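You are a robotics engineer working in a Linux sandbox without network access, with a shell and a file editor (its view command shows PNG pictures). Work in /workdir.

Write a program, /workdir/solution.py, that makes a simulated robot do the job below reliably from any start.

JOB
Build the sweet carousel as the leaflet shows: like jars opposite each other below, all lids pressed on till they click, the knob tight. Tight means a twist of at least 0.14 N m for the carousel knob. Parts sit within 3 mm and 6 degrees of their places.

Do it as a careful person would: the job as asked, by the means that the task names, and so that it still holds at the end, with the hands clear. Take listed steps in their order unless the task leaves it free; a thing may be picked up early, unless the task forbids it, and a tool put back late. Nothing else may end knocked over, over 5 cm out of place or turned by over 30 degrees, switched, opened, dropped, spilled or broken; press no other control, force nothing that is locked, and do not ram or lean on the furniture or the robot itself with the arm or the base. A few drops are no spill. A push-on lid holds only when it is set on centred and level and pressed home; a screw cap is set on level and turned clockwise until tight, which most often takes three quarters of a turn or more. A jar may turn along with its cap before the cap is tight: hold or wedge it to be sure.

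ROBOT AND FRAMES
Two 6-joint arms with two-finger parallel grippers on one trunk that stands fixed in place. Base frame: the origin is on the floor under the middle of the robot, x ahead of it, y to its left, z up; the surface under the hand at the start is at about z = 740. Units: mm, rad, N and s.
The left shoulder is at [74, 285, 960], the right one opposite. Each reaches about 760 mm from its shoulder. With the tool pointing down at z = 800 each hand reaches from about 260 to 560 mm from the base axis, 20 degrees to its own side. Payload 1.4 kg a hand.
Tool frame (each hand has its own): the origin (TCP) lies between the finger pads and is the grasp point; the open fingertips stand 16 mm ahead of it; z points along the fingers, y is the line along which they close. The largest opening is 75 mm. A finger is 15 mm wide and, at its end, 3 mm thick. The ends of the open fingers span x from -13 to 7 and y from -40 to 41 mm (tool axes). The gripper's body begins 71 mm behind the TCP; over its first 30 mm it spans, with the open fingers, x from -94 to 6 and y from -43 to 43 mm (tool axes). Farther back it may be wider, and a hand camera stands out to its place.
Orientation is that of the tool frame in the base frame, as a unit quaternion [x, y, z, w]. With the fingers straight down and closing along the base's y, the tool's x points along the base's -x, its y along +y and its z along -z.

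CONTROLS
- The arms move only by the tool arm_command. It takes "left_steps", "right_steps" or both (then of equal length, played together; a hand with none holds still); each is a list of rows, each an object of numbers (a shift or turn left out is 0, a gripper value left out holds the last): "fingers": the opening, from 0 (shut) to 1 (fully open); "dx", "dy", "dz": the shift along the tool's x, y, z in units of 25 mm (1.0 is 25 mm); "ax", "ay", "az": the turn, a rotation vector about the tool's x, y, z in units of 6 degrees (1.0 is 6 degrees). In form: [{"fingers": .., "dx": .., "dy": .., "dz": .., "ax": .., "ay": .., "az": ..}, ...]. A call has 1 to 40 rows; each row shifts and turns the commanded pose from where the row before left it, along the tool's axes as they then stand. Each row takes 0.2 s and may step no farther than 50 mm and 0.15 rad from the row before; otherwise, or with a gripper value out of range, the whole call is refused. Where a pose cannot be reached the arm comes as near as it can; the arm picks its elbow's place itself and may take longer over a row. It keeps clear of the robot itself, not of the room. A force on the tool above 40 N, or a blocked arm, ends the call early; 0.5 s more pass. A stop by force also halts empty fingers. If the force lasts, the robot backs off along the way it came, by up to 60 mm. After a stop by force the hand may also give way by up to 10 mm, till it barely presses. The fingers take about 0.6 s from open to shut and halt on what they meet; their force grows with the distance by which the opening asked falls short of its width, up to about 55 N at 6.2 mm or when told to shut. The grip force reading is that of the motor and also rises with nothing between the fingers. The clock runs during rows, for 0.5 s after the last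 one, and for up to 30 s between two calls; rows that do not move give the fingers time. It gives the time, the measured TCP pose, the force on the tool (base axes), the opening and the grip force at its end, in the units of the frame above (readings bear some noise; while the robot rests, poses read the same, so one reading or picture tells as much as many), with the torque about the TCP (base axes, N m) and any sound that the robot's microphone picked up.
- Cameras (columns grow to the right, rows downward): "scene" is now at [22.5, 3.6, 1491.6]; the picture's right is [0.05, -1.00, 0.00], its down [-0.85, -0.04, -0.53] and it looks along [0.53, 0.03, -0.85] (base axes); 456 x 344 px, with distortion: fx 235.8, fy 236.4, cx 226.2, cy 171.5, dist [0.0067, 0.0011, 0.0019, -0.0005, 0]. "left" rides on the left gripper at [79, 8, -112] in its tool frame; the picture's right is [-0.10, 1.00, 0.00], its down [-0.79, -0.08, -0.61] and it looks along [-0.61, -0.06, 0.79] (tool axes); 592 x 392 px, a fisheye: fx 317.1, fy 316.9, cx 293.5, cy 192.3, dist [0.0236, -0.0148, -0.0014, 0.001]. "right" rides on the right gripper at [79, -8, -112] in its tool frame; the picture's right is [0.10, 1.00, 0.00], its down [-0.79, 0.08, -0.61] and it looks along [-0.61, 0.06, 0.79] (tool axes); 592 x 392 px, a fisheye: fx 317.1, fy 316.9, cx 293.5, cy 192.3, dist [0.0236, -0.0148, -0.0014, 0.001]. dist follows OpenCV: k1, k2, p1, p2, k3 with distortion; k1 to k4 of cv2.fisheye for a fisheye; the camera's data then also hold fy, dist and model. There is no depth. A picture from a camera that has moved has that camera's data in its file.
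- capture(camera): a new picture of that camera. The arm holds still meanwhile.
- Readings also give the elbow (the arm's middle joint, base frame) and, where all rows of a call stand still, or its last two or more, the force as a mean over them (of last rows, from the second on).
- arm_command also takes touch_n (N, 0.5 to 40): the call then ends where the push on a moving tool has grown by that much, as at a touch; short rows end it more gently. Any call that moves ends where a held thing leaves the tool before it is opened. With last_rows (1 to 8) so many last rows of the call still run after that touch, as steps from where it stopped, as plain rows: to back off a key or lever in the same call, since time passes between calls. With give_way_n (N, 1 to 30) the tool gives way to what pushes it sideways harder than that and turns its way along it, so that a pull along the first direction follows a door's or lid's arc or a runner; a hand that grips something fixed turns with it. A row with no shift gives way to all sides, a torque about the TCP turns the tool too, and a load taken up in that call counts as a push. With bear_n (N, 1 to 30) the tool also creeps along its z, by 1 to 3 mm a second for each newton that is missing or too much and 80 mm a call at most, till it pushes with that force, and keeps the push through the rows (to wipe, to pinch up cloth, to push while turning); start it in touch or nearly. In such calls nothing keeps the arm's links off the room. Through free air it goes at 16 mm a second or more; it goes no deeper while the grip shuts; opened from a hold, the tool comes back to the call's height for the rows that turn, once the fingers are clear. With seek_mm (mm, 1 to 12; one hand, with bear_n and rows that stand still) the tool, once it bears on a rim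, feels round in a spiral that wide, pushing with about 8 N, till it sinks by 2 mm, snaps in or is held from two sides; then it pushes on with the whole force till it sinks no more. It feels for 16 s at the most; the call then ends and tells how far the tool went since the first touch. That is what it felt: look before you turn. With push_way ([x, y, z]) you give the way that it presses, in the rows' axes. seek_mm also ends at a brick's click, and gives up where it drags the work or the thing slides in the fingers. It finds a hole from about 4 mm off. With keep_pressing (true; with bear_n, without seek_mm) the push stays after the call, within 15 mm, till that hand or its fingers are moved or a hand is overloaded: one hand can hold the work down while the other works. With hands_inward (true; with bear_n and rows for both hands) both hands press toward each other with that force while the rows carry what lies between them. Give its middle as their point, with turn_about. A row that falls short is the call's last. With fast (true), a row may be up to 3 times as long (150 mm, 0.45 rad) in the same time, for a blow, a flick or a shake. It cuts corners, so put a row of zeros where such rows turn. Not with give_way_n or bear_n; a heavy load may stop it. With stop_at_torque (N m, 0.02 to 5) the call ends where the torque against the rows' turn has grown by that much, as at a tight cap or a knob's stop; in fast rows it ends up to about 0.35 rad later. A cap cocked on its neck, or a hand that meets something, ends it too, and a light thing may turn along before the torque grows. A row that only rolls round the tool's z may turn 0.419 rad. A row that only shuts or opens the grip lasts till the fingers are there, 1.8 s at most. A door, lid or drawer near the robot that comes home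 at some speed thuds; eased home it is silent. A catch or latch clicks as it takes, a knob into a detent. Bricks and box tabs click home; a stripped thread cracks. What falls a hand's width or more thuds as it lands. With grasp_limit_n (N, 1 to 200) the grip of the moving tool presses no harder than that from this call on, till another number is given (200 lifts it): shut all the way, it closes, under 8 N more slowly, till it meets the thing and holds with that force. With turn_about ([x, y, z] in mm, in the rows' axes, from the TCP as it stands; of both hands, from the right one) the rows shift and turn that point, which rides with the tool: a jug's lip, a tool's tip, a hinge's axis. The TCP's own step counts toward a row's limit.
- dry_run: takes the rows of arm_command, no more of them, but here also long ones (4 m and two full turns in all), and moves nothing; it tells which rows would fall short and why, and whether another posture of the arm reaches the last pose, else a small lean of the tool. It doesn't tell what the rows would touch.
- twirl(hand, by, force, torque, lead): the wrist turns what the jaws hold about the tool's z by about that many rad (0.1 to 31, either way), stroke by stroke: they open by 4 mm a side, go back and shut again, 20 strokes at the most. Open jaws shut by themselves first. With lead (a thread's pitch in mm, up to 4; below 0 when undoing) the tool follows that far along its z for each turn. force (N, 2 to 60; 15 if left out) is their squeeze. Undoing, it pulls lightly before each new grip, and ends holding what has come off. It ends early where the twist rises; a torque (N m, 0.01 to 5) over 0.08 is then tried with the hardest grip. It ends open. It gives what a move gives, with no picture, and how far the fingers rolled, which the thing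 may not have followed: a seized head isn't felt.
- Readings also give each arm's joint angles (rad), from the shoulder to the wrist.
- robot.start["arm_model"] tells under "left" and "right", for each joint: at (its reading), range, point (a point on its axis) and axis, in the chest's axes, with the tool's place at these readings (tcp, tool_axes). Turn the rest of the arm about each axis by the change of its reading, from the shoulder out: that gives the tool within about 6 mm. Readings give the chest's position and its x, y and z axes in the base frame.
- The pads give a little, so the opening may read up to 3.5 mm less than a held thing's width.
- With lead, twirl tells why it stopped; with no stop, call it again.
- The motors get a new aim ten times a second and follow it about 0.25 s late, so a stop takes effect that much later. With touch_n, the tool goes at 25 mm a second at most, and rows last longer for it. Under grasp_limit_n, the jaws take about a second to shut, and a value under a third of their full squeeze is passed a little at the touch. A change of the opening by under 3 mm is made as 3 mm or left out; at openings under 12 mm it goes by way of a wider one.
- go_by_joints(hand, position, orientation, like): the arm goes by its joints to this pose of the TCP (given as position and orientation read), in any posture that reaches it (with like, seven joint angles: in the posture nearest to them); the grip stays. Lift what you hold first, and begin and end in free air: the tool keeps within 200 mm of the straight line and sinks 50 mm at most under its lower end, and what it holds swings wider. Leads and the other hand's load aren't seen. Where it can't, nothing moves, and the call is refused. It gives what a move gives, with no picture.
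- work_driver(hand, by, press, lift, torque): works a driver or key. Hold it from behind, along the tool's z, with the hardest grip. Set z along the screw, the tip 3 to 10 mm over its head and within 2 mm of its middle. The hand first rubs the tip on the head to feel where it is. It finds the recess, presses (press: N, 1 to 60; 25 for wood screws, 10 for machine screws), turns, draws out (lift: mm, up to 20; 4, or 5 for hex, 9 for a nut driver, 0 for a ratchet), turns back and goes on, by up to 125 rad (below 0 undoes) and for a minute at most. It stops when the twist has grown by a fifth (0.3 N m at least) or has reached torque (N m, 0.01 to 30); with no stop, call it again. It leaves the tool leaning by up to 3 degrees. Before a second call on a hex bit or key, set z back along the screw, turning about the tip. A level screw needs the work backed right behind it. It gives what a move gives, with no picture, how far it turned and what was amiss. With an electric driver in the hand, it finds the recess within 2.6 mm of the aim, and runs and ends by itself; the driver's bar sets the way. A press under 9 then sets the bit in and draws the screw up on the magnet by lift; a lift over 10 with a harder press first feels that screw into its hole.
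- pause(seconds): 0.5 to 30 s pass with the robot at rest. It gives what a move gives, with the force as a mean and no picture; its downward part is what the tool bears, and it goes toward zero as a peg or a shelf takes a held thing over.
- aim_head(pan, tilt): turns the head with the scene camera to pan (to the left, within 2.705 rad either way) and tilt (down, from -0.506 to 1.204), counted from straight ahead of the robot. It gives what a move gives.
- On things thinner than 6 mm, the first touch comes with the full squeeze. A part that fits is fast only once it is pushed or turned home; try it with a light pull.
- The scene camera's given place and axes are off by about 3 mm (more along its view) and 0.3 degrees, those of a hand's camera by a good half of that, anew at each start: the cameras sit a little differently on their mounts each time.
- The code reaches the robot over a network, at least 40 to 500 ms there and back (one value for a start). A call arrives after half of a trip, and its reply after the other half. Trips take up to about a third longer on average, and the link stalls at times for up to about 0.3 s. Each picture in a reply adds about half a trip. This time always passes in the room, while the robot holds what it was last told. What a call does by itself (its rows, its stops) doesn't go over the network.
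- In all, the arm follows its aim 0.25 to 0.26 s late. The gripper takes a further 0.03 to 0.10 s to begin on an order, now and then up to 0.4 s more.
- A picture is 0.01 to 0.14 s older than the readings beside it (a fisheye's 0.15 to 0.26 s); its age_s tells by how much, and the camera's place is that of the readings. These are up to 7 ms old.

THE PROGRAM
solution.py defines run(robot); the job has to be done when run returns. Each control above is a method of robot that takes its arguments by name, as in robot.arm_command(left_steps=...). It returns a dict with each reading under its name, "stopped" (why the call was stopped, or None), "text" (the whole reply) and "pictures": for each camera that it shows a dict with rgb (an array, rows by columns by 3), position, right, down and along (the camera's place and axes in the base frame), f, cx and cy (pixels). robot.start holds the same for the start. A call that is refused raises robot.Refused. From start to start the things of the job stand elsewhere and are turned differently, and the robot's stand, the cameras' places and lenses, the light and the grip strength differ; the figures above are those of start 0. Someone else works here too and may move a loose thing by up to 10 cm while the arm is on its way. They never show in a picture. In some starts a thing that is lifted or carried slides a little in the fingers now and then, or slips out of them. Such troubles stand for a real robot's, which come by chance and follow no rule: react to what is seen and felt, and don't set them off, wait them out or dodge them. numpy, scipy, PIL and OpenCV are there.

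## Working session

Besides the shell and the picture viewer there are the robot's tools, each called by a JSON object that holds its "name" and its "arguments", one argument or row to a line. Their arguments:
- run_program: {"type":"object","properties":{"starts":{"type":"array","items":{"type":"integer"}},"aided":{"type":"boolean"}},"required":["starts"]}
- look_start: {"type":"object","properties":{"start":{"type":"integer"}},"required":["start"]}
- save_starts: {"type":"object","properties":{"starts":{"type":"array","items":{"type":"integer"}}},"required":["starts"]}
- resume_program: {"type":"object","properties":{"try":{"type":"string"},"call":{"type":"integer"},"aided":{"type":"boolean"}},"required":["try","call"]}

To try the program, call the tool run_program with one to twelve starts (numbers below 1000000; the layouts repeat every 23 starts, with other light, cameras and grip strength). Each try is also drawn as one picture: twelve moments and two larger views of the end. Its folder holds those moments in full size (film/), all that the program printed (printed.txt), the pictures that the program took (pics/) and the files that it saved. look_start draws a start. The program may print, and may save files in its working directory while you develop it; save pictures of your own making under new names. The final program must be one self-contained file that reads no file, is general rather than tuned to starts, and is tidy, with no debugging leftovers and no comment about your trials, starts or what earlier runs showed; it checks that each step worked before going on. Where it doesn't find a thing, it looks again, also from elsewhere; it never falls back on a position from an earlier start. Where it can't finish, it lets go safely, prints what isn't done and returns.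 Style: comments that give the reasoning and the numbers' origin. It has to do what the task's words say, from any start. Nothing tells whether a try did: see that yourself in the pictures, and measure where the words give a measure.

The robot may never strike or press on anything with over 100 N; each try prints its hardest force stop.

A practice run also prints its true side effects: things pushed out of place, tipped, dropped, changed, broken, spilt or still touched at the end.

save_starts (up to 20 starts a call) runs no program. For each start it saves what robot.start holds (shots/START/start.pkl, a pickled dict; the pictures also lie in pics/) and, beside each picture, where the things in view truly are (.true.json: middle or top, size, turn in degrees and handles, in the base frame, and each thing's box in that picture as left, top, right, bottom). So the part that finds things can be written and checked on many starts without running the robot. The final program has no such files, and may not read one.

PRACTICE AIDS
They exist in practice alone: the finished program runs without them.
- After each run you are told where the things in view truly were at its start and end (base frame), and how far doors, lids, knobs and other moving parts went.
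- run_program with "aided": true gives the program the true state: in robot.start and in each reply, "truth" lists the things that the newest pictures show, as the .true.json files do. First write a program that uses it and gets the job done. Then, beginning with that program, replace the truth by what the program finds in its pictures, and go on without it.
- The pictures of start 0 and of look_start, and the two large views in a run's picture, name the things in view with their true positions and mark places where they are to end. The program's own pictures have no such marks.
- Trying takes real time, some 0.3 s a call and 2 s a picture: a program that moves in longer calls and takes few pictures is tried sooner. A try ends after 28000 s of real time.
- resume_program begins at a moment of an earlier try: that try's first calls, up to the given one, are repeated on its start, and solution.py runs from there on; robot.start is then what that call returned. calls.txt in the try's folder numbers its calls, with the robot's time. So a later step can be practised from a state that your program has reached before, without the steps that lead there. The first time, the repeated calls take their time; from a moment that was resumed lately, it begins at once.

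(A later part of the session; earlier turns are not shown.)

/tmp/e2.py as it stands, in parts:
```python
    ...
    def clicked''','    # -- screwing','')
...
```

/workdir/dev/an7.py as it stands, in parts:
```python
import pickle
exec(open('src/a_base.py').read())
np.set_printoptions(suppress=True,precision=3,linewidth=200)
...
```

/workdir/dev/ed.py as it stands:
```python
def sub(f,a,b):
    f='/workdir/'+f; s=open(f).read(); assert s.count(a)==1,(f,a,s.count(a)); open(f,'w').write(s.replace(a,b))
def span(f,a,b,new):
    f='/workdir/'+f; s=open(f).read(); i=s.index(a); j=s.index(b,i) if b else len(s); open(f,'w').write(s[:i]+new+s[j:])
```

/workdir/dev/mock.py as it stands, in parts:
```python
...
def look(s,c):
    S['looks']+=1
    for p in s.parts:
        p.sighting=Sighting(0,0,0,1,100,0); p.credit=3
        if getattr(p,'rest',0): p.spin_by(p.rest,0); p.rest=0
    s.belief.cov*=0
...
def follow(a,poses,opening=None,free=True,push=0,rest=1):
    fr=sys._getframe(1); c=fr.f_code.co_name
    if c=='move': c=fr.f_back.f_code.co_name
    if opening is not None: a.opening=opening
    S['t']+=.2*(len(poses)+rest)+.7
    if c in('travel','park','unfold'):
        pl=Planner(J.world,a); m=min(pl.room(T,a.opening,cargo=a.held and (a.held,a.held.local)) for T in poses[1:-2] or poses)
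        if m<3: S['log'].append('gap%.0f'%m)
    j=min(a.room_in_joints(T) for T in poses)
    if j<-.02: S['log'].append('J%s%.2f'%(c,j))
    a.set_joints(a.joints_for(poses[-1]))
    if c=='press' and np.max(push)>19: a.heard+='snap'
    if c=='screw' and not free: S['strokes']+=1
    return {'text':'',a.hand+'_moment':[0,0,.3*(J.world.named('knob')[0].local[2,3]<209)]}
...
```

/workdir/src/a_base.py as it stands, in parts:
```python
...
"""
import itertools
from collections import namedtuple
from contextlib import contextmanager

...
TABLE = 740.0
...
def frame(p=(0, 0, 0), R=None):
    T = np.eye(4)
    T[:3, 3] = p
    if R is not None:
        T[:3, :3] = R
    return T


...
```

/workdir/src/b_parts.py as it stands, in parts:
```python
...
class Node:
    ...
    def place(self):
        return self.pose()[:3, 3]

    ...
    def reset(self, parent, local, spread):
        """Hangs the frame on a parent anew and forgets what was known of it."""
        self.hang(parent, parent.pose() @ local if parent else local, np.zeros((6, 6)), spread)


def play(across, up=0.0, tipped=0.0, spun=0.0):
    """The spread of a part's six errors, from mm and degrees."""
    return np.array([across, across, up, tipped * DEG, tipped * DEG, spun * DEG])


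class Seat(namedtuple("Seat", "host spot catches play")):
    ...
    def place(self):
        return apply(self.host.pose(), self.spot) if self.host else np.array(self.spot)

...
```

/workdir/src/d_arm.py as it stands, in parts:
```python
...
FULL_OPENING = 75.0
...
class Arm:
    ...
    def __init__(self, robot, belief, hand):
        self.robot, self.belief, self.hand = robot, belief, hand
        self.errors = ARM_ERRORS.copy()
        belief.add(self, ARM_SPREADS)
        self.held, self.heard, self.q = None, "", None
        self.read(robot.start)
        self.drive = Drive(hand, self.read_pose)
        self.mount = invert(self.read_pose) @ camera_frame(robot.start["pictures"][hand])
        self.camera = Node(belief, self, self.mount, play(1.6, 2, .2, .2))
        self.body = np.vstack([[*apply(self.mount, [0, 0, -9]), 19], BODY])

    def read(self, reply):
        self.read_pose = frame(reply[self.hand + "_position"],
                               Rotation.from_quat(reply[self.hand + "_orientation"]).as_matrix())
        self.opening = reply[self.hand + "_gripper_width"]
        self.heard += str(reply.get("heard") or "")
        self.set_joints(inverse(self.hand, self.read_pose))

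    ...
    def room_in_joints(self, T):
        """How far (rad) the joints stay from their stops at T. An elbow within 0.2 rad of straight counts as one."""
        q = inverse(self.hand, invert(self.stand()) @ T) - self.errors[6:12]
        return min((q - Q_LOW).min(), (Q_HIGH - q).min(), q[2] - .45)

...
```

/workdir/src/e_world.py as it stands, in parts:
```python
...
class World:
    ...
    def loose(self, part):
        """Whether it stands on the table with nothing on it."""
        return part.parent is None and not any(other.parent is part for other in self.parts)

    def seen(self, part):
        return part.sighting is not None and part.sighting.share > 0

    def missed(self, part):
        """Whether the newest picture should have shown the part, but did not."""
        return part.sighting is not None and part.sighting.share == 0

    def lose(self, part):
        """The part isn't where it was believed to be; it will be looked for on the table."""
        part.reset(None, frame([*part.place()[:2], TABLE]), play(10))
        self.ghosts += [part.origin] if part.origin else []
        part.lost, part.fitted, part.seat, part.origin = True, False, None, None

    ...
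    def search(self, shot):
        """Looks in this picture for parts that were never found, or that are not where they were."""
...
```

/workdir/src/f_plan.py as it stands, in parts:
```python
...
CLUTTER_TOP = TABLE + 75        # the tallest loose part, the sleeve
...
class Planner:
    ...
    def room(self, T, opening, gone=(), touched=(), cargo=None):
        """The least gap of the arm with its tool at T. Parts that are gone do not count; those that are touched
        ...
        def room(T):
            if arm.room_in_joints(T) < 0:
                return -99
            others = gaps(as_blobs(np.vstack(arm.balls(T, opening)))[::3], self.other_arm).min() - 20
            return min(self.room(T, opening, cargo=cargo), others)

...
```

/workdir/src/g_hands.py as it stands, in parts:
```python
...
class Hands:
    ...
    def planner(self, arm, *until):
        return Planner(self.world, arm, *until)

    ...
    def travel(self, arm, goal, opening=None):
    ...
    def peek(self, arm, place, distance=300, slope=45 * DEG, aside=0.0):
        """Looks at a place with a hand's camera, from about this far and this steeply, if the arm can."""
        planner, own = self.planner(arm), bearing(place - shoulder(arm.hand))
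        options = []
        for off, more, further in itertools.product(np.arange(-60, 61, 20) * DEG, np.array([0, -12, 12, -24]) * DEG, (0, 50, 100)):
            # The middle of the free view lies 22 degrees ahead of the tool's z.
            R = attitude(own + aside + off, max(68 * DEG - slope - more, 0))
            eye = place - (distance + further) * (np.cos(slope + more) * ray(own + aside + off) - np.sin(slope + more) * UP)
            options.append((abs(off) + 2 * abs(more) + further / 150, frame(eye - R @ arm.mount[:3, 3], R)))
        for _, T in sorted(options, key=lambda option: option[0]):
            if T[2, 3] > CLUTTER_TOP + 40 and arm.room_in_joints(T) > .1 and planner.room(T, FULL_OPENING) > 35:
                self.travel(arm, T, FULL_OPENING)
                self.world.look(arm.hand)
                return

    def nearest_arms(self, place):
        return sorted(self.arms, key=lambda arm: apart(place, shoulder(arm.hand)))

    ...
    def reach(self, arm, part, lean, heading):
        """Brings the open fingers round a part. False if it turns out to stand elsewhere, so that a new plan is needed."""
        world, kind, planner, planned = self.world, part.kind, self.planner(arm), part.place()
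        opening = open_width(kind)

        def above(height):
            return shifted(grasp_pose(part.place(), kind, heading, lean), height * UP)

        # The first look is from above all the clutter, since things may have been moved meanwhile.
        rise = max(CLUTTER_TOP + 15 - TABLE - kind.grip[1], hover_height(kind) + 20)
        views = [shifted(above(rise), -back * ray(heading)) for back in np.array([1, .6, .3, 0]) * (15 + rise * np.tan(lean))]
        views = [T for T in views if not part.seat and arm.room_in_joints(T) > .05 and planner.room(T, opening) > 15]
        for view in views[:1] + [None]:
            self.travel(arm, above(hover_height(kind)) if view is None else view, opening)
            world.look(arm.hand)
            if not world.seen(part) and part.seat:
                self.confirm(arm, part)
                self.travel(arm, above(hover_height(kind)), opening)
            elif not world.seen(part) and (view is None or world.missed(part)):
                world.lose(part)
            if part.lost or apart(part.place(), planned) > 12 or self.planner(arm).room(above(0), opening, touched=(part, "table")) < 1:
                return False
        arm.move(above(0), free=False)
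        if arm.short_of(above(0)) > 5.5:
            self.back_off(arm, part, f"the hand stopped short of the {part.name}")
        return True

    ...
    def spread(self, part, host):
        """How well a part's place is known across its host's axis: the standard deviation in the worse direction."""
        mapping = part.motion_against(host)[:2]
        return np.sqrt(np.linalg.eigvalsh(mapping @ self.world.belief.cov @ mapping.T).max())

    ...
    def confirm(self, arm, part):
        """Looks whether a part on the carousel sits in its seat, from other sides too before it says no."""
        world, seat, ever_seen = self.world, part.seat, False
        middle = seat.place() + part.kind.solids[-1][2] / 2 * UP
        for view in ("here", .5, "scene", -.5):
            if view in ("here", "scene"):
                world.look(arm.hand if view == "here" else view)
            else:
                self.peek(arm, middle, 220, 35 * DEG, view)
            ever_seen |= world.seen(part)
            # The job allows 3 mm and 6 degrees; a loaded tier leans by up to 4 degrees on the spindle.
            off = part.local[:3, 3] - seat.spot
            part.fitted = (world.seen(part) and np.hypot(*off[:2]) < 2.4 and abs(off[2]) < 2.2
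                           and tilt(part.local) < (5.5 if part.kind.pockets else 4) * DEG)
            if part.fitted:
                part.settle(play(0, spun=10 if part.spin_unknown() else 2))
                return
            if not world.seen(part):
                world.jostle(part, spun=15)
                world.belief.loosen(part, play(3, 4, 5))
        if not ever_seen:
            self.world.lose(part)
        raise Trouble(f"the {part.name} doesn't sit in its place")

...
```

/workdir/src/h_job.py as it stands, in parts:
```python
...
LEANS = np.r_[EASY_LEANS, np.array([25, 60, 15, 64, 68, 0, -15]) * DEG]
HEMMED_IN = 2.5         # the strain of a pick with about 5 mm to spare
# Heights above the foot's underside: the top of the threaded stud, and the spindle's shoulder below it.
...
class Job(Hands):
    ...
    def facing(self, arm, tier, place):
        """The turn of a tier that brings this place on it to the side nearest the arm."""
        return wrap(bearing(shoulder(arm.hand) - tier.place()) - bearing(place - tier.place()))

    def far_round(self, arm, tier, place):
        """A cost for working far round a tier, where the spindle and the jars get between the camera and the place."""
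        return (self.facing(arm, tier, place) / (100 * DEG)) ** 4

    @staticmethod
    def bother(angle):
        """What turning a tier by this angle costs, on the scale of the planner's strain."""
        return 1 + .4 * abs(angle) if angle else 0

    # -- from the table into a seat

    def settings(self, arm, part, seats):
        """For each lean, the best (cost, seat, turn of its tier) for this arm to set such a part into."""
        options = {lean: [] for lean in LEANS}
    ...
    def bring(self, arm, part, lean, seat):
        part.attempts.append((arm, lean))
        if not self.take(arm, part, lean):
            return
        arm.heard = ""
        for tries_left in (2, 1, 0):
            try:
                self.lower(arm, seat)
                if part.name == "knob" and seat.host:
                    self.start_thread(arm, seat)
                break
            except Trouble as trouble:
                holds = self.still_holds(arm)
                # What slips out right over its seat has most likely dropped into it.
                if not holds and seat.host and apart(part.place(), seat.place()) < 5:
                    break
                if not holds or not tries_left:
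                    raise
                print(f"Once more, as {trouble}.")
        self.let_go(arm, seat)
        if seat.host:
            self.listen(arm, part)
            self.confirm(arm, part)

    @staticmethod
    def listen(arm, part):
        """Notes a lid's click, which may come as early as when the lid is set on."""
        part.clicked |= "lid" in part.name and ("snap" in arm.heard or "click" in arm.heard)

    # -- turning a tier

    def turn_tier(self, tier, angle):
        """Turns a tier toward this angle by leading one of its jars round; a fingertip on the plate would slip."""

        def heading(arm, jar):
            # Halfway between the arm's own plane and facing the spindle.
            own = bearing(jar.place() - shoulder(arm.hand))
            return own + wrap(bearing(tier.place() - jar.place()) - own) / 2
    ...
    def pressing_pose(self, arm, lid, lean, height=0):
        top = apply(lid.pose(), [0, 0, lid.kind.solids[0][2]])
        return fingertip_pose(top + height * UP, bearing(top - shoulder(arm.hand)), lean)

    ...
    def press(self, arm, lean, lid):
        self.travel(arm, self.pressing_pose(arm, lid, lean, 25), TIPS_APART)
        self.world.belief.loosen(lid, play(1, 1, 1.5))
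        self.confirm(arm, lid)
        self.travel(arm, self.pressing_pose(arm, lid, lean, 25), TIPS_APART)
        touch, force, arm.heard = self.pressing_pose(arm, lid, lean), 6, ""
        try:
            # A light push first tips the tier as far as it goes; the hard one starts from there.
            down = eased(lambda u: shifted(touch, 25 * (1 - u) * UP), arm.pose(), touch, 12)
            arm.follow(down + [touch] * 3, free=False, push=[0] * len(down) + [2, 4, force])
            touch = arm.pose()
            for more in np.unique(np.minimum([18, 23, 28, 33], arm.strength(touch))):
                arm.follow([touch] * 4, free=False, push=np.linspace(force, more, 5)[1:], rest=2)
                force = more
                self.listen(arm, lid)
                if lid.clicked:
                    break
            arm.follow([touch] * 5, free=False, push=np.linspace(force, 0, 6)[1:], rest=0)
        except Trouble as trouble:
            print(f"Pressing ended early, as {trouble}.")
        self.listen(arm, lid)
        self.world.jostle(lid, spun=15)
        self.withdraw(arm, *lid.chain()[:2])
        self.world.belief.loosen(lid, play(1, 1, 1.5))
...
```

```bash
cd /workdir; cat > /tmp/e8.py <<'E'
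from ed import *
# clicks
sub('src/d_arm.py','''self.held, self.heard, self.q = None, "", None
''','''self.held, self.q = None, None
        self.last_lid = None    # the lid that the hand touched last; a click may come as late as when it lets go
''')
sub('src/d_arm.py','''        self.heard += str(reply.get("heard") or "")
''','''        if self.last_lid and re.search("snap|click", str(reply.get("heard"))):
            self.last_lid.clicked = True
''')
sub('src/a_base.py','import itertools\n','import itertools\nimport re\n')
span('src/h_job.py','    @staticmethod\n    def listen','    # -- turning a tier','')
sub('src/h_job.py','''        arm.heard = ""
        for tries_left''','''        arm.last_lid = part if part.name in LIDS and seat.host else None
        for tries_left''')
sub('src/h_job.py','''            self.listen(arm, part)
''','')
sub('src/h_job.py','touch, force, arm.heard = self.pressing_pose(arm, lid, lean), 6, ""','touch, force, arm.last_lid = self.pressing_pose(arm, lid, lean), 6, lid')
sub('src/h_job.py','''                self.listen(arm, lid)
                if lid''','''                if lid''')
sub('src/h_job.py','''        self.listen(arm, lid)
''','')
sub('src/h_job.py','HEMMED_IN =','LIDS = ("white lid", "blue lid")\nHEMMED_IN =')
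sub('src/g_hands.py','''        world, seat, ever_seen = self.world, part.seat, False
''','''        if part.clicked:
            # A lid that has clicked is one piece with its jar, which is what may be out of place.
            part.fitted, part = True, part.parent
        world, seat, ever_seen = self.world, part.seat, False
''')
sub('src/e_world.py','''        """Whether it stands on the table with nothing on it."""
        return part.parent is None and not any(other.parent is part for other in self.parts)''','''        """Whether it stands on the table with nothing on it, or only a lid that has clicked."""
        return part.parent is None and not any(other.parent is part and not other.clicked for other in self.parts)''')
sub('src/e_world.py','''        part.reset(None, frame([*part.place()[:2], TABLE]), play(10))
''','''        for other in self.parts:
            if other.parent is part and not other.clicked:
                self.lose(other)
        part.reset(None, frame([*part.place()[:2], TABLE]), play(10))
''')
# a part that is merely hidden from the hand's camera
sub('src/g_hands.py','''            elif not world.seen(part) and (view is None or world.missed(part)):
''','''            elif world.missed(part) or view is None and self.spread(part, arm) > 2:
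''')
# peeks never end a step
span('src/g_hands.py','        for _, T in sorted(options, key=lambda option: option[0]):','    def nearest_arms','''        poses = (T for _, T in sorted(options, key=lambda option: option[0])
                 if T[2, 3] > CLUTTER_TOP + 40 and arm.room_in_joints(T) > .1 and planner.room(T, FULL_OPENING) > 35)
        for T in itertools.islice(poses, 3):
            with suppress(Trouble):
                self.travel(arm, T, FULL_OPENING)
                return self.world.look(arm.hand)

''')
sub('src/a_base.py','import contextmanager','import contextmanager, suppress')
sub('dev/mock.py',"a.heard+='snap'","a.last_lid.clicked=True")
E
PYTHONPATH=dev python /tmp/e8.py; ./build.sh t8; (OMP_NUM_THREADS=1 python dev/mock.py 2 1 4 > /tmp/m1.txt 2>&1 &) ; OMP_NUM_THREADS=1 python dev/mock.py 7 8 21 10 > /tmp/m2.txt 2>&1; cat /tmp/m1.txt /tmp/m2.txt
```

```text
2188 solution.py
2 t1205 l135 s22 cpu86 wlL0> kL-15> gap1 wL50 (3.3,80) ltL56 gjR38 ljL32 ljR44 T-142 gjR38 wlR38 PR25/25N wlR38 PL25/30N wlL44 T-100 wlR32 PR25/26N T-92 PR25/26N sL50 stL38 kL38 mjL38 mjR38 T137 mjR38 blR38 PL25/28N blR38 T154 PL25/29N blR32 [1.9] PR20/31N
1 t1233 l134 s22 cpu75 wR50 (3.2,80) ltL50 (2.6,60) ljR44 gjR38 gjL60 T-136 ljR38 wlR38 PR25/27N wlL38 PL25/27N wlR38 wlR0> wlL50 T-90 PR25/27N T-90 PR25/27N sL50 stL38 kR38 mjR38 mjL44 T-104 mjR38 blR38 PL25/26N blR38 T103 blR44 PL25/27N T114 PL20/32N
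4 t1168 l134 s22 cpu67 gjL50> wL50 (3.2,80) ltL56 gjR38 ljL38 ljR44 T139 gjL38 wlR38 PR25/25N wlR44 PL25/27N T-111 wlR38 PR25/25N wlR44 T-159 PL25/27N sL50 stL38 kL38 mjL44 mjR38 T-101 mjR44 blR38 PL20/31N blR38 T104 blR38 PL20/31N T120 PL20/31N
7 t1195 l135 s22 cpu71 wR50 [1.8] (3.7,80) ltL50 (2.6,60) gjR38 ljL38 ljR44 T122 gjL38 wlR38 wlR44 PL25/28N wlL38 gap2 T-116 PL25/28N wlR32 T-64 PL25/28N T-90 PL25/28N sL50 stL38 kL38 mjR38 mjL44 T-127 mjR38 blR44 T-120 PL20/32N blR44 T-120 PL20/32N blR44 T-64 PL25/27N
8 t1151 l129 s22 cpu64 wR50 (3.3,80) ltL56 [1.6] gjR38 ljR44 gjL56 T-112 ljR38 wlR38 PR25/23N wlL38 PL25/27N wlR44 T-180 PL25/27N wlR38 PR25/23N sL50 stL38 kR44 mjR38 mjL44 T-94 mjR38 blR38 blL38 PL20/31N T-120 PL20/31N blR38 T-67 PL25/27N
21 t1140 l131 s22 cpu61 wR50 (3.3,80) ltL56 [1.6] gjR38 ljL38 ljR44 T-169 gjR38 wlR38 PR25/23N wlL38 PL25/27N wlR44 T113 wlL38 PL25/27N T90 PL25/27N sL50 stL38 kL38 mjR38 mjL38 [1.9] T-143 mjR44 blR38 blL38 PL20/31N T-120 PL20/31N blR38 T-67 PL20/32N
10 t1186 l129 s22 cpu73 wL50 (3.2,80) ltL50 (2.6,60) ljR38 gjR44 ljL44 T-108 gjR38 wlR38 PR25/25N wlL38 PL25/27N wlR44 wlL44 [1.8] T108 PL25/27N T90 PL25/27N sR50 stL38 kR38 mjR38 mjL44 T-106 mjL44 blR38 PR20/31N blL38 PL20/32N T-119 blR38 PR20/31N
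```

{"name": "run_program", "arguments": {
  "starts": [0,2,3,5,8,9,10,11,12,13,14,15],
  "aided": true
}}

```text
start 0: the program ran to its end; ended at 1575 s after 568 calls; force stops 0; side effects: none; picture: runs/030_start0/film.png
truly, at the start (base frame, mm): carousel foot middle [530.0, -7.0, 850.0], turned -87.0 degrees; nylon washer middle [340.0, 21.0, 744.0], turned 62.0 degrees; large carousel tier middle [510.0, 402.0, 755.0], turned -21.0 degrees; lemon drop jar middle [576.0, 141.0, 774.0], turned -69.0 degrees; grape drop jar middle [609.0, -131.0, 774.0], turned -95.0 degrees; lemon drop jar middle [499.0, -400.0, 774.0], turned -90.0 degrees; grape drop jar middle [559.0, -501.0, 774.0], turned 8.0 degrees; small carousel tier middle [363.0, 173.0, 770.0], turned -90.0 degrees; mint drop jar middle [589.0, -389.0, 768.0], turned -18.0 degrees; mint drop jar middle [530.0, -186.0, 768.0], turned 95.0 degrees; mint drop jar middle [350.0, -338.0, 768.0], turned 18.0 degrees; spindle sleeve middle [310.0, -91.0, 777.0], turned 125.0 degrees; large jar lid middle [397.0, -143.0, 747.0], turned -179.0 degrees; large jar lid middle [512.0, -280.0, 747.0], turned -71.0 degrees; large jar lid middle [425.0, -243.0, 747.0], turned 22.0 degrees; large jar lid middle [354.0, -422.0, 747.0], turned 66.0 degrees
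truly, at the end (base frame, mm): carousel foot middle [531.0, -7.0, 850.0], turned -87.0 degrees; large carousel tier middle [531.0, -7.0, 798.0], turned -102.0 degrees; lemon drop jar middle [565.0, -61.0, 820.0], turned 141.0 degrees; grape drop jar middle [585.0, 29.0, 821.0], turned 66.0 degrees; lemon drop jar middle [497.0, 46.0, 820.0], turned -79.0 degrees; grape drop jar middle [477.0, -41.0, 820.0], turned 37.0 degrees; small carousel tier middle [531.0, -7.0, 918.0], turned -99.0 degrees; mint drop jar middle [489.0, -39.0, 919.0], turned 89.0 degrees; mint drop jar middle [526.0, 45.0, 920.0], turned 149.0 degrees; mint drop jar middle [580.0, -27.0, 920.0], turned -106.0 degrees; spindle sleeve middle [531.0, -7.0, 850.0], turned 84.0 degrees; large jar lid middle [585.0, 28.0, 855.0], turned 163.0 degrees; large jar lid middle [498.0, 46.0, 855.0], turned -28.0 degrees; large jar lid middle [477.0, -41.0, 853.0], turned 83.0 degrees; small jar lid middle [579.0, -28.0, 948.0], turned -6.0 degrees; small jar lid middle [527.0, 45.0, 948.0], turned -63.0 degrees
239 610s Trying again, as the white lid did not click at 22 N.
568 1575s end

start 2: the program ran to its end; ended at 1688 s after 621 calls; force stops 0; side effects: none; picture: runs/030_start2/film.png
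truly, at the start (base frame, mm): carousel foot middle [398.0, 98.0, 850.0], turned -91.0 degrees; nylon washer middle [515.0, 207.0, 744.0], turned 112.0 degrees; large carousel tier middle [390.0, 435.0, 755.0], turned -87.0 degrees; lemon drop jar middle [507.0, -40.0, 774.0], turned -126.0 degrees; grape drop jar middle [448.0, -137.0, 774.0], turned -86.0 degrees; lemon drop jar middle [333.0, -33.0, 774.0], turned 157.0 degrees; grape drop jar middle [469.0, -364.0, 774.0], turned -11.0 degrees; small carousel tier middle [275.0, 268.0, 770.0], turned -90.0 degrees; mint drop jar middle [300.0, -362.0, 768.0], turned 17.0 degrees; mint drop jar middle [353.0, -131.0, 768.0], turned -177.0 degrees; mint drop jar middle [424.0, -250.0, 768.0], turned 121.0 degrees; spindle sleeve middle [426.0, 240.0, 777.0], turned -176.0 degrees; large jar lid middle [271.0, 92.0, 747.0], turned -35.0 degrees; large jar lid middle [251.0, -234.0, 747.0], turned -151.0 degrees; large jar lid middle [506.0, -275.0, 747.0], turned 57.0 degrees; large jar lid middle [332.0, -236.0, 747.0], turned -129.0 degrees
truly, at the end (base frame, mm): large carousel tier middle [494.0, 88.0, 798.0], turned -98.0 degrees; lemon drop jar middle [455.0, 139.0, 820.0], turned 33.0 degrees; grape drop jar middle [441.0, 48.0, 820.0], turned -27.0 degrees; small carousel tier middle [494.0, 88.0, 918.0], turned -36.0 degrees; mint drop jar middle [535.0, 120.0, 919.0], turned -112.0 degrees; mint drop jar middle [444.0, 108.0, 919.0], turned -135.0 degrees; mint drop jar middle [502.0, 36.0, 919.0], turned -172.0 degrees; large jar lid middle [441.0, 48.0, 853.0], turned -179.0 degrees; large jar lid middle [454.0, 139.0, 853.0], turned 56.0 degrees; small jar lid middle [502.0, 36.0, 947.0],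 turned 173.0 degrees; small jar lid middle [444.0, 108.0, 946.0], turned 114.0 degrees; small jar lid middle [535.0, 120.0, 947.0], turned 113.0 degrees; carousel knob middle [493.0, 88.0, 965.0], turned 0.0 degrees
43 127s Trying again, as the left arm was stopped: stopped in row 6 (left hand): the held thing left the tool; the commanded pose is now the measured one.
80 210s Trying again, as the left arm was stopped: stopped in row 8 (left hand): the held thing left the tool; the commanded pose is now the measured one.
84 220s Trying again, as the lemon jar doesn't show in the hand.
621 1688s end

start 3: the program ran to its end; ended at 757 s after 330 calls; force stops 0; side effects: none; picture: runs/030_start3/film.png
truly, at the start (base frame, mm): carousel foot middle [510.0, 93.0, 850.0], turned -88.0 degrees; nylon washer middle [306.0, 11.0, 744.0], turned -45.0 degrees; large carousel tier middle [418.0, 506.0, 755.0], turned 83.0 degrees; lemon drop jar middle [503.0, -133.0, 774.0], turned 49.0 degrees; grape drop jar middle [595.0, -141.0, 774.0], turned -25.0 degrees; lemon drop jar middle [598.0, -240.0, 774.0], turned -69.0 degrees; grape drop jar middle [486.0, -358.0, 774.0], turned -95.0 degrees; small carousel tier middle [400.0, 280.0, 770.0], turned -84.0 degrees; mint drop jar middle [539.0, -48.0, 768.0], turned -94.0 degrees; mint drop jar middle [410.0, -219.0, 768.0], turned -158.0 degrees; mint drop jar middle [501.0, -255.0, 768.0], turned -138.0 degrees; spindle sleeve middle [676.0, 73.0, 777.0], turned -28.0 degrees; large jar lid middle [377.0, 126.0, 747.0], turned 54.0 degrees; large jar lid middle [404.0, -136.0, 747.0], turned 153.0 degrees; large jar lid middle [360.0, -302.0, 747.0], turned -67.0 degrees; large jar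 lid middle [309.0, -140.0, 747.0], turned 62.0 degrees
truly, at the end (base frame, mm): carousel foot middle [510.0, 93.0, 850.0], turned -88.0 degrees; large carousel tier middle [511.0, 93.0, 798.0], turned -168.0 degrees; lemon drop jar middle [477.0, 40.0, 820.0], turned 168.0 degrees; grape drop jar middle [564.0, 59.0, 821.0], turned 116.0 degrees; lemon drop jar middle [545.0, 146.0, 820.0], turned 151.0 degrees; grape drop jar middle [458.0, 128.0, 820.0], turned -124.0 degrees; small carousel tier middle [400.0, 280.0, 770.0], turned -84.0 degrees; mint drop jar middle [539.0, -48.0, 768.0], turned -94.0 degrees; mint drop jar middle [410.0, -219.0, 768.0], turned -158.0 degrees; mint drop jar middle [501.0, -255.0, 768.0], turned -138.0 degrees; spindle sleeve middle [676.0, 73.0, 777.0], turned -28.0 degrees; large jar lid middle [545.0, 146.0, 853.0], turned -68.0 degrees; large jar lid middle [458.0, 128.0, 855.0], turned 107.0 degrees; large jar lid middle [477.0, 40.0, 854.0], turned -148.0 degrees; large jar lid middle [564.0, 59.0, 854.0], turned -58.0 degrees; small jar lid middle [333.0, -63.0, 747.0], turned -159.0 degrees
173 385s Trying again, as the white lid did not click at 27 N.
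183 401s Trying again, as the white lid did not click at 27 N.
229 494s Trying again, as the white lid did not click at 27 N.
329 750s GIVING UP the white lid did not click at 27 N
330 757s end

start 5: the program ran to its end; ended at 486 s after 194 calls; force stops 0; side effects: none; picture: runs/030_start5/film.png
truly, at the start (base frame, mm): carousel foot middle [577.0, 131.0, 850.0], turned -85.0 degrees; nylon washer middle [541.0, 268.0, 744.0], turned -108.0 degrees; large carousel tier middle [500.0, 548.0, 755.0], turned -11.0 degrees; lemon drop jar middle [760.0, 120.0, 774.0], turned 173.0 degrees; grape drop jar middle [651.0, -133.0, 774.0], turned -84.0 degrees; lemon drop jar middle [508.0, -308.0, 774.0], turned -53.0 degrees; grape drop jar middle [648.0, -284.0, 774.0], turned -95.0 degrees; small carousel tier middle [415.0, 325.0, 770.0], turned -88.0 degrees; mint drop jar middle [567.0, -2.0, 768.0], turned -101.0 degrees; mint drop jar middle [407.0, -258.0, 768.0], turned -152.0 degrees; mint drop jar middle [526.0, -198.0, 768.0], turned -174.0 degrees; spindle sleeve middle [610.0, -70.0, 777.0], turned -144.0 degrees; large jar lid middle [429.0, -133.0, 747.0], turned 130.0 degrees; large jar lid middle [331.0, -61.0, 747.0], turned -70.0 degrees; large jar lid middle [328.0, 25.0, 747.0], turned -174.0 degrees; large jar lid middle [404.0, 35.0, 747.0], turned -12.0 degrees
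truly, at the end (base frame, mm): carousel foot middle [577.0, 131.0, 850.0], turned -85.0 degrees; large carousel tier middle [577.0, 131.0, 798.0], turned -59.0 degrees; lemon drop jar middle [818.0, 114.0, 774.0], turned 170.0 degrees; grape drop jar middle [651.0, -133.0, 774.0], turned -84.0 degrees; lemon drop jar middle [508.0, -308.0, 774.0], turned -53.0 degrees; grape drop jar middle [648.0, -284.0, 774.0], turned -95.0 degrees; small carousel tier middle [415.0, 325.0, 770.0], turned -88.0 degrees; mint drop jar middle [567.0, -2.0, 768.0], turned -101.0 degrees; mint drop jar middle [407.0, -258.0, 768.0], turned -152.0 degrees; mint drop jar middle [526.0, -198.0, 768.0], turned -174.0 degrees; spindle sleeve middle [610.0, -70.0, 777.0], turned -144.0 degrees; large jar lid middle [429.0, -133.0, 747.0], turned 130.0 degrees; large jar lid middle [331.0, -61.0, 747.0], turned -70.0 degrees; large jar lid middle [328.0, 25.0, 747.0], turned -174.0 degrees; large jar lid middle [404.0, 35.0, 747.0], turned -12.0 degrees; small jar lid middle [383.0, 202.0, 747.0], turned 12.0 degrees
104 256s Trying again, as can't find the lemon jar.
134 333s Trying again, as can't find the lemon jar.
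164 409s Trying again, as can't find the lemon jar.
194 486s GIVING UP can't find the lemon jar
194 486s end

start 8: the program ran to its end; ended at 1518 s after 591 calls; force stops 0; side effects: none; picture: runs/030_start8/film.png
truly, at the start (base frame, mm): carousel foot middle [496.0, 92.0, 850.0], turned -90.0 degrees; nylon washer middle [365.0, 24.0, 744.0], turned -129.0 degrees; large carousel tier middle [458.0, 442.0, 755.0], turned -82.0 degrees; lemon drop jar middle [539.0, -41.0, 774.0], turned -97.0 degrees; grape drop jar middle [564.0, -152.0, 774.0], turned -105.0 degrees; lemon drop jar middle [527.0, -241.0, 774.0], turned 127.0 degrees; grape drop jar middle [532.0, -368.0, 774.0], turned 166.0 degrees; small carousel tier middle [325.0, 268.0, 770.0], turned -90.0 degrees; mint drop jar middle [450.0, -56.0, 768.0], turned 123.0 degrees; mint drop jar middle [446.0, -187.0, 768.0], turned -17.0 degrees; mint drop jar middle [348.0, -80.0, 768.0], turned 172.0 degrees; spindle sleeve middle [464.0, 210.0, 777.0], turned 120.0 degrees; large jar lid middle [246.0, -127.0, 747.0], turned -180.0 degrees; large jar lid middle [251.0, 127.0, 747.0], turned -34.0 degrees; large jar lid middle [235.0, -35.0, 747.0], turned -80.0 degrees; large jar lid middle [442.0, -278.0, 747.0], turned -101.0 degrees
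truly, at the end (base frame, mm): large carousel tier middle [496.0, 92.0, 798.0], turned -103.0 degrees; lemon drop jar middle [463.0, 146.0, 820.0], turned 64.0 degrees; grape drop jar middle [442.0, 59.0, 820.0], turned -122.0 degrees; small carousel tier middle [496.0, 92.0, 918.0], turned -35.0 degrees; mint drop jar middle [506.0, 39.0, 919.0], turned -117.0 degrees; mint drop jar middle [537.0, 125.0, 919.0], turned -117.0 degrees; mint drop jar middle [448.0, 111.0, 919.0], turned -91.0 degrees; large jar lid middle [463.0, 146.0, 853.0], turned -40.0 degrees; large jar lid middle [442.0, 59.0, 853.0], turned -162.0 degrees; small jar lid middle [506.0, 39.0, 946.0], turned -119.0 degrees; small jar lid middle [537.0, 125.0, 946.0], turned -146.0 degrees; small jar lid middle [448.0, 111.0, 946.0], turned 96.0 degrees; carousel knob middle [496.0, 92.0, 965.0], turned -115.0 degrees
591 1518s end

start 9: the program ran to its end; ended at 1468 s after 592 calls; force stops 0; side effects: none; picture: runs/030_start9/film.png
truly, at the start (base frame, mm): carousel foot middle [553.0, 153.0, 850.0], turned -89.0 degrees; nylon washer middle [547.0, 353.0, 744.0], turned -149.0 degrees; large carousel tier middle [414.0, 558.0, 755.0], turned -88.0 degrees; lemon drop jar middle [593.0, 0.0, 774.0], turned -111.0 degrees; grape drop jar middle [604.0, -90.0, 774.0], turned -83.0 degrees; lemon drop jar middle [523.0, -102.0, 774.0], turned 1.0 degrees; grape drop jar middle [489.0, -341.0, 774.0], turned -4.0 degrees; small carousel tier middle [420.0, 348.0, 770.0], turned -92.0 degrees; mint drop jar middle [423.0, 25.0, 768.0], turned 37.0 degrees; mint drop jar middle [357.0, 137.0, 768.0], turned 81.0 degrees; mint drop jar middle [538.0, -240.0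, 768.0], turned 36.0 degrees; spindle sleeve middle [321.0, 27.0, 777.0], turned -162.0 degrees; large jar lid middle [373.0, -216.0, 747.0], turned 98.0 degrees; large jar lid middle [313.0, -307.0, 747.0], turned -35.0 degrees; large jar lid middle [366.0, -71.0, 747.0], turned 124.0 degrees; large jar lid middle [399.0, -283.0, 747.0], turned -91.0 degrees
truly, at the end (base frame, mm): large carousel tier middle [554.0, 153.0, 798.0], turned -147.0 degrees; grape drop jar middle [567.0, 214.0, 820.0], turned -85.0 degrees; lemon drop jar middle [493.0, 166.0, 820.0], turned 34.0 degrees; grape drop jar middle [540.0, 91.0, 820.0], turned 91.0 degrees; small carousel tier middle [554.0, 153.0, 918.0], turned -98.0 degrees; mint drop jar middle [513.0, 120.0, 919.0], turned 136.0 degrees; mint drop jar middle [548.0, 205.0, 919.0], turned 143.0 degrees; mint drop jar middle [604.0, 133.0, 919.0], turned -117.0 degrees; large jar lid middle [493.0, 166.0, 855.0], turned -69.0 degrees; large jar lid middle [540.0, 91.0, 853.0], turned -118.0 degrees; small jar lid middle [548.0, 205.0, 947.0], turned 80.0 degrees; small jar lid middle [513.0, 120.0, 946.0], turned -110.0 degrees; small jar lid middle [604.0, 133.0, 947.0], turned 172.0 degrees; carousel knob middle [553.0, 153.0, 965.0], turned -10.0 degrees
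592 1467s end

start 10: the program ran to its end; ended at 1452 s after 608 calls; force stops 0; side effects: none; picture: runs/030_start10/film.png
truly, at the start (base frame, mm): carousel foot middle [470.0, 50.0, 850.0], turned -90.0 degrees; nylon washer middle [315.0, 95.0, 744.0], turned 76.0 degrees; large carousel tier middle [422.0, 396.0, 755.0], turned -73.0 degrees; lemon drop jar middle [555.0, -83.0, 774.0], turned -97.0 degrees; grape drop jar middle [424.0, -413.0, 774.0], turned -140.0 degrees; lemon drop jar middle [493.0, -260.0, 774.0], turned 6.0 degrees; grape drop jar middle [455.0, -76.0, 774.0], turned -101.0 degrees; small carousel tier middle [325.0, 218.0, 770.0], turned -90.0 degrees; mint drop jar middle [431.0, -168.0, 768.0], turned 91.0 degrees; mint drop jar middle [672.0, 60.0, 768.0], turned 70.0 degrees; mint drop jar middle [563.0, -388.0, 768.0], turned -35.0 degrees; spindle sleeve middle [301.0, -12.0, 777.0], turned -123.0 degrees; large jar lid middle [222.0, 29.0, 747.0], turned 54.0 degrees; large jar lid middle [252.0, -234.0, 747.0], turned -116.0 degrees; large jar lid middle [376.0, -324.0, 747.0], turned -178.0 degrees; large jar lid middle [282.0, -120.0, 747.0], turned -10.0 degrees
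truly, at the end (base frame, mm): carousel foot middle [470.0, 50.0, 850.0], turned -90.0 degrees; large carousel tier middle [471.0, 50.0, 798.0], turned -178.0 degrees; lemon drop jar middle [517.0, 6.0, 820.0], turned 61.0 degrees; grape drop jar middle [426.0, 3.0, 820.0], turned -127.0 degrees; lemon drop jar middle [425.0, 94.0, 820.0], turned 11.0 degrees; grape drop jar middle [513.0, 96.0, 821.0], turned 65.0 degrees; small carousel tier middle [471.0, 50.0, 918.0], turned 149.0 degrees; mint drop jar middle [522.0, 36.0, 919.0], turned -24.0 degrees; mint drop jar middle [433.0, 13.0, 919.0], turned -159.0 degrees; mint drop jar middle [459.0, 101.0, 919.0], turned -47.0 degrees; spindle sleeve middle [471.0, 50.0, 850.0], turned -136.0 degrees; large jar lid middle [426.0, 3.0, 853.0], turned -149.0 degrees; large jar lid middle [513.0, 96.0, 854.0], turned 64.0 degrees; large jar lid middle [425.0, 94.0, 853.0], turned -86.0 degrees; small jar lid middle [522.0, 36.0, 947.0], turned -128.0 degrees; small jar lid middle [433.0, 13.0, 946.0], turned 166.0 degrees
235 526s Trying again, as the white lid did not click at 29 N.
246 544s Trying again, as the white lid did not click at 30 N.
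608 1452s end

start 11: the program ran to its end; ended at 2699 s after 896 calls; force stops 0; side effects: none; picture: runs/030_start11/film.png
truly, at the start (base frame, mm): carousel foot middle [403.0, 474.0, 850.0], turned -45.0 degrees; nylon washer middle [353.0, 241.0, 744.0], turned -66.0 degrees; large carousel tier middle [101.0, 752.0, 755.0], turned 21.0 degrees; lemon drop jar middle [598.0, 422.0, 774.0], turned -129.0 degrees; grape drop jar middle [498.0, 304.0, 774.0], turned -113.0 degrees; lemon drop jar middle [655.0, 314.0, 774.0], turned -39.0 degrees; grape drop jar middle [661.0, 114.0, 774.0], turned -109.0 degrees; small carousel tier middle [190.0, 510.0, 770.0], turned -41.0 degrees; mint drop jar middle [506.0, 561.0, 768.0], turned -130.0 degrees; mint drop jar middle [741.0, 266.0, 768.0], turned -125.0 degrees; mint drop jar middle [573.0, 345.0, 768.0], turned -54.0 degrees; spindle sleeve middle [521.0, 437.0, 777.0], turned 39.0 degrees; large jar lid middle [403.0, 206.0, 747.0], turned -131.0 degrees; large jar lid middle [293.0, 398.0, 747.0], turned -146.0 degrees; large jar lid middle [587.0, 230.0, 747.0], turned 21.0 degrees; large jar lid middle [449.0, 119.0, 747.0], turned -14.0 degrees
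truly, at the end (base frame, mm): large carousel tier middle [403.0, 475.0, 798.0], turned -106.0 degrees; grape drop jar middle [373.0, 530.0, 820.0], turned -99.0 degrees; lemon drop jar middle [346.0, 444.0, 820.0], turned -63.0 degrees; grape drop jar middle [433.0, 419.0, 820.0], turned 35.0 degrees; small carousel tier middle [403.0, 475.0, 918.0], turned -172.0 degrees; mint drop jar middle [451.0, 496.0, 919.0], turned 80.0 degrees; mint drop jar middle [397.0, 422.0, 919.0], turned 2.0 degrees; mint drop jar middle [362.0, 508.0, 919.0], turned -80.0 degrees; large jar lid middle [346.0, 444.0, 853.0], turned -9.0 degrees; large jar lid middle [433.0, 419.0, 853.0], turned 161.0 degrees; small jar lid middle [451.0, 496.0, 947.0], turned 3.0 degrees; small jar lid middle [397.0, 422.0, 946.0], turned 101.0 degrees; small jar lid middle [362.0, 508.0, 947.0], turned -69.0 degrees; carousel knob middle [402.0, 474.0, 965.0], turned -164.0 degrees
337 803s Once more, as the small tier doesn't show in the hand.
341 808s Once more, as the small tier can't be set down as it is held.
342 809s Trying again, as the small tier can't be set down as it is held.
512 1444s Trying again, as the knob turns without getting tight.
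631 1967s Trying again, as the knob turns without getting tight.
731 2321s Trying again, as the hand stopped short of the mint jar.
804 2492s Trying again, as the hand stopped short of the blue lid.
896 2699s end

start 12: the program ran to its end; ended at 1562 s after 637 calls; force stops 0; side effects: none; picture: runs/030_start12/film.png
truly, at the start (base frame, mm): carousel foot middle [547.0, 164.0, 850.0], turned -93.0 degrees; nylon washer middle [553.0, -79.0, 744.0], turned -2.0 degrees; large carousel tier middle [523.0, 490.0, 755.0], turned -82.0 degrees; lemon drop jar middle [615.0, 28.0, 774.0], turned -83.0 degrees; grape drop jar middle [526.0, 6.0, 774.0], turned -178.0 degrees; lemon drop jar middle [380.0, -214.0, 774.0], turned -170.0 degrees; grape drop jar middle [605.0, -159.0, 774.0], turned 70.0 degrees; small carousel tier middle [359.0, 303.0, 770.0], turned -93.0 degrees; mint drop jar middle [290.0, 12.0, 768.0], turned 94.0 degrees; mint drop jar middle [525.0, -244.0, 768.0], turned -79.0 degrees; mint drop jar middle [508.0, -164.0, 768.0], turned -160.0 degrees; spindle sleeve middle [688.0, 172.0, 777.0], turned -43.0 degrees; large jar lid middle [436.0, 39.0, 747.0], turned 39.0 degrees; large jar lid middle [401.0, 165.0, 747.0], turned -108.0 degrees; large jar lid middle [400.0, -48.0, 747.0], turned -95.0 degrees; large jar lid middle [614.0, -257.0, 747.0], turned -163.0 degrees
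truly, at the end (base frame, mm): large carousel tier middle [548.0, 164.0, 798.0], turned 121.0 degrees; grape drop jar middle [564.0, 225.0, 820.0], turned 113.0 degrees; lemon drop jar middle [487.0, 179.0, 820.0], turned -142.0 degrees; grape drop jar middle [533.0, 102.0, 820.0], turned 145.0 degrees; small carousel tier middle [548.0, 165.0, 918.0], turned -22.0 degrees; mint drop jar middle [569.0, 116.0, 919.0], turned -73.0 degrees; mint drop jar middle [579.0, 207.0, 919.0], turned -154.0 degrees; mint drop jar middle [497.0, 172.0, 919.0], turned -52.0 degrees; large jar lid middle [487.0, 179.0, 853.0], turned 24.0 degrees; large jar lid middle [533.0, 102.0, 853.0], turned 37.0 degrees; small jar lid middle [569.0, 116.0, 946.0], turned -39.0 degrees; small jar lid middle [496.0, 172.0, 946.0], turned 115.0 degrees; small jar lid middle [579.0, 207.0, 947.0], turned 155.0 degrees; carousel knob middle [547.0, 164.0, 965.0], turned -155.0 degrees
637 1562s end

start 13: the program ran to its end; ended at 1692 s after 674 calls; force stops 0; side effects: none; picture: runs/030_start13/film.png
truly, at the start (base frame, mm): carousel foot middle [495.0, 209.0, 850.0], turned -90.0 degrees; nylon washer middle [387.0, 142.0, 744.0], turned -174.0 degrees; large carousel tier middle [466.0, 567.0, 755.0], turned -102.0 degrees; lemon drop jar middle [541.0, 85.0, 774.0], turned -95.0 degrees; grape drop jar middle [313.0, -109.0, 774.0], turned -2.0 degrees; lemon drop jar middle [611.0, -296.0, 774.0], turned 56.0 degrees; grape drop jar middle [443.0, -217.0, 774.0], turned -58.0 degrees; small carousel tier middle [325.0, 368.0, 770.0], turned -90.0 degrees; mint drop jar middle [466.0, 55.0, 768.0], turned -92.0 degrees; mint drop jar middle [396.0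, 66.0, 768.0], turned 173.0 degrees; mint drop jar middle [527.0, -201.0, 768.0], turned -23.0 degrees; spindle sleeve middle [346.0, 207.0, 777.0], turned -12.0 degrees; large jar lid middle [573.0, -98.0, 747.0], turned -97.0 degrees; large jar lid middle [481.0, -34.0, 747.0], turned 44.0 degrees; large jar lid middle [397.0, -80.0, 747.0], turned -154.0 degrees; large jar lid middle [496.0, -121.0, 747.0], turned -16.0 degrees
truly, at the end (base frame, mm): large carousel tier middle [496.0, 209.0, 798.0], turned 129.0 degrees; grape drop jar middle [488.0, 146.0, 820.0], turned 65.0 degrees; lemon drop jar middle [433.0, 216.0, 820.0], turned 119.0 degrees; grape drop jar middle [504.0, 272.0, 820.0], turned -59.0 degrees; small carousel tier middle [496.0, 209.0, 918.0], turned 101.0 degrees; mint drop jar middle [444.0, 213.0, 919.0], turned -154.0 degrees; mint drop jar middle [525.0, 254.0, 919.0], turned 106.0 degrees; mint drop jar middle [520.0, 163.0, 919.0], turned 177.0 degrees; large jar lid middle [503.0, 272.0, 853.0], turned -66.0 degrees; large jar lid middle [488.0, 146.0, 855.0], turned -5.0 degrees; large jar lid middle [433.0, 216.0, 853.0], turned 138.0 degrees; small jar lid middle [520.0, 163.0, 947.0], turned 123.0 degrees; small jar lid middle [444.0, 213.0, 946.0], turned 103.0 degrees; small jar lid middle [525.0, 254.0, 946.0], turned 171.0 degrees; carousel knob middle [495.0, 209.0, 965.0], turned -23.0 degrees
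241 555s Trying again, as the white lid did not click at 29 N.
486 1307s Trying again, as the knob turns without getting tight.
674 1692s end

start 14: the program ran to its end; ended at 892 s after 396 calls; force stops 0; side effects: none; picture: runs/030_start14/film.png
truly, at the start (base frame, mm): carousel foot middle [493.0, -15.0, 850.0], turned -91.0 degrees; nylon washer middle [436.0, -307.0, 744.0], turned -108.0 degrees; large carousel tier middle [515.0, 402.0, 755.0], turned 6.0 degrees; lemon drop jar middle [616.0, -121.0, 774.0], turned -87.0 degrees; grape drop jar middle [615.0, -223.0, 774.0], turned -108.0 degrees; lemon drop jar middle [606.0, -429.0, 774.0], turned 2.0 degrees; grape drop jar middle [550.0, -339.0, 774.0], turned -102.0 degrees; small carousel tier middle [404.0, 170.0, 770.0], turned -94.0 degrees; mint drop jar middle [495.0, -175.0, 768.0], turned -98.0 degrees; mint drop jar middle [510.0, -256.0, 768.0], turned 34.0 degrees; mint drop jar middle [376.0, -472.0, 768.0], turned 32.0 degrees; spindle sleeve middle [614.0, 67.0, 777.0], turned 34.0 degrees; large jar lid middle [354.0, -4.0, 747.0], turned -40.0 degrees; large jar lid middle [381.0, -191.0, 747.0], turned -109.0 degrees; large jar lid middle [502.0, -463.0, 747.0], turned 47.0 degrees; large jar lid middle [300.0, -178.0, 747.0], turned 44.0 degrees
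truly, at the end (base frame, mm): carousel foot middle [493.0, -15.0, 850.0], turned -91.0 degrees; large carousel tier middle [494.0, -15.0, 798.0], turned -22.0 degrees; lemon drop jar middle [553.0, 10.0, 820.0], turned 113.0 degrees; lemon drop jar middle [436.0, -41.0, 820.0], turned 4.0 degrees; grape drop jar middle [468.0, 43.0, 820.0], turned 160.0 degrees; small carousel tier middle [494.0, -15.0, 918.0], turned -109.0 degrees; mint drop jar middle [495.0, -175.0, 768.0], turned -98.0 degrees; mint drop jar middle [510.0, -256.0, 768.0], turned 34.0 degrees; mint drop jar middle [376.0, -472.0, 768.0], turned 32.0 degrees; large jar lid middle [468.0, 43.0, 853.0], turned 91.0 degrees; large jar lid middle [436.0, -40.0, 855.0], turned 11.0 degrees; small jar lid middle [364.0, -278.0, 747.0], turned 59.0 degrees; small jar lid middle [375.0, -84.0, 747.0], turned 175.0 degrees; small jar lid middle [294.0, -291.0, 747.0], turned 48.0 degrees; carousel knob middle [726.0, -15.0, 756.0], turned -5.0 degrees
49 136s Starting although it can't find the sleeve.
389 876s Trying again, as no arm can bring the knob to its place.
391 879s Trying again, as no arm can bring the knob to its place.
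393 881s Trying again, as no arm can bring the knob to its place.
395 884s GIVING UP no arm can bring the knob to its place
396 891s end

start 15: the program ran to its end; ended at 1555 s after 651 calls; force stops 0; side effects: none; picture: runs/030_start15/film.png
truly, at the start (base frame, mm): carousel foot middle [601.0, 144.0, 850.0], turned -94.0 degrees; nylon washer middle [365.0, -63.0, 744.0], turned 138.0 degrees; large carousel tier middle [487.0, 540.0, 755.0], turned -72.0 degrees; lemon drop jar middle [590.0, 273.0, 774.0], turned 5.0 degrees; grape drop jar middle [557.0, -46.0, 774.0], turned 11.0 degrees; lemon drop jar middle [650.0, -94.0, 774.0], turned -15.0 degrees; grape drop jar middle [618.0, -172.0, 774.0], turned -90.0 degrees; small carousel tier middle [416.0, 307.0, 770.0], turned -92.0 degrees; mint drop jar middle [411.0, 39.0, 768.0], turned 131.0 degrees; mint drop jar middle [407.0, -138.0, 768.0], turned 161.0 degrees; mint drop jar middle [578.0, -312.0, 768.0], turned -99.0 degrees; spindle sleeve middle [547.0, 361.0, 777.0], turned 9.0 degrees; large jar lid middle [471.0, 139.0, 747.0], turned 0.0 degrees; large jar lid middle [330.0, 147.0, 747.0], turned -165.0 degrees; large jar lid middle [473.0, -65.0, 747.0], turned 13.0 degrees; large jar lid middle [638.0, 17.0, 747.0], turned -137.0 degrees
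truly, at the end (base frame, mm): large carousel tier middle [601.0, 144.0, 798.0], turned -146.0 degrees; lemon drop jar middle [614.0, 206.0, 820.0], turned 44.0 degrees; grape drop jar middle [540.0, 156.0, 820.0], turned 108.0 degrees; lemon drop jar middle [589.0, 82.0, 821.0], turned -12.0 degrees; small carousel tier middle [601.0, 144.0, 918.0], turned -158.0 degrees; mint drop jar middle [552.0, 163.0, 919.0], turned 142.0 degrees; mint drop jar middle [644.0, 175.0, 919.0], turned 113.0 degrees; mint drop jar middle [607.0, 91.0, 920.0], turned -4.0 degrees; large jar lid middle [540.0, 156.0, 853.0], turned 94.0 degrees; large jar lid middle [589.0, 82.0, 854.0], turned -50.0 degrees; large jar lid middle [614.0, 206.0, 853.0], turned -132.0 degrees; small jar lid middle [607.0, 91.0, 947.0], turned -21.0 degrees; small jar lid middle [644.0, 175.0, 946.0], turned -83.0 degrees; small jar lid middle [552.0, 163.0, 946.0], turned 60.0 degrees; carousel knob middle [601.0, 144.0, 965.0], turned 64.0 degrees
103 229s Trying again, as the hand stopped short of the lemon jar.
651 1555s end
```

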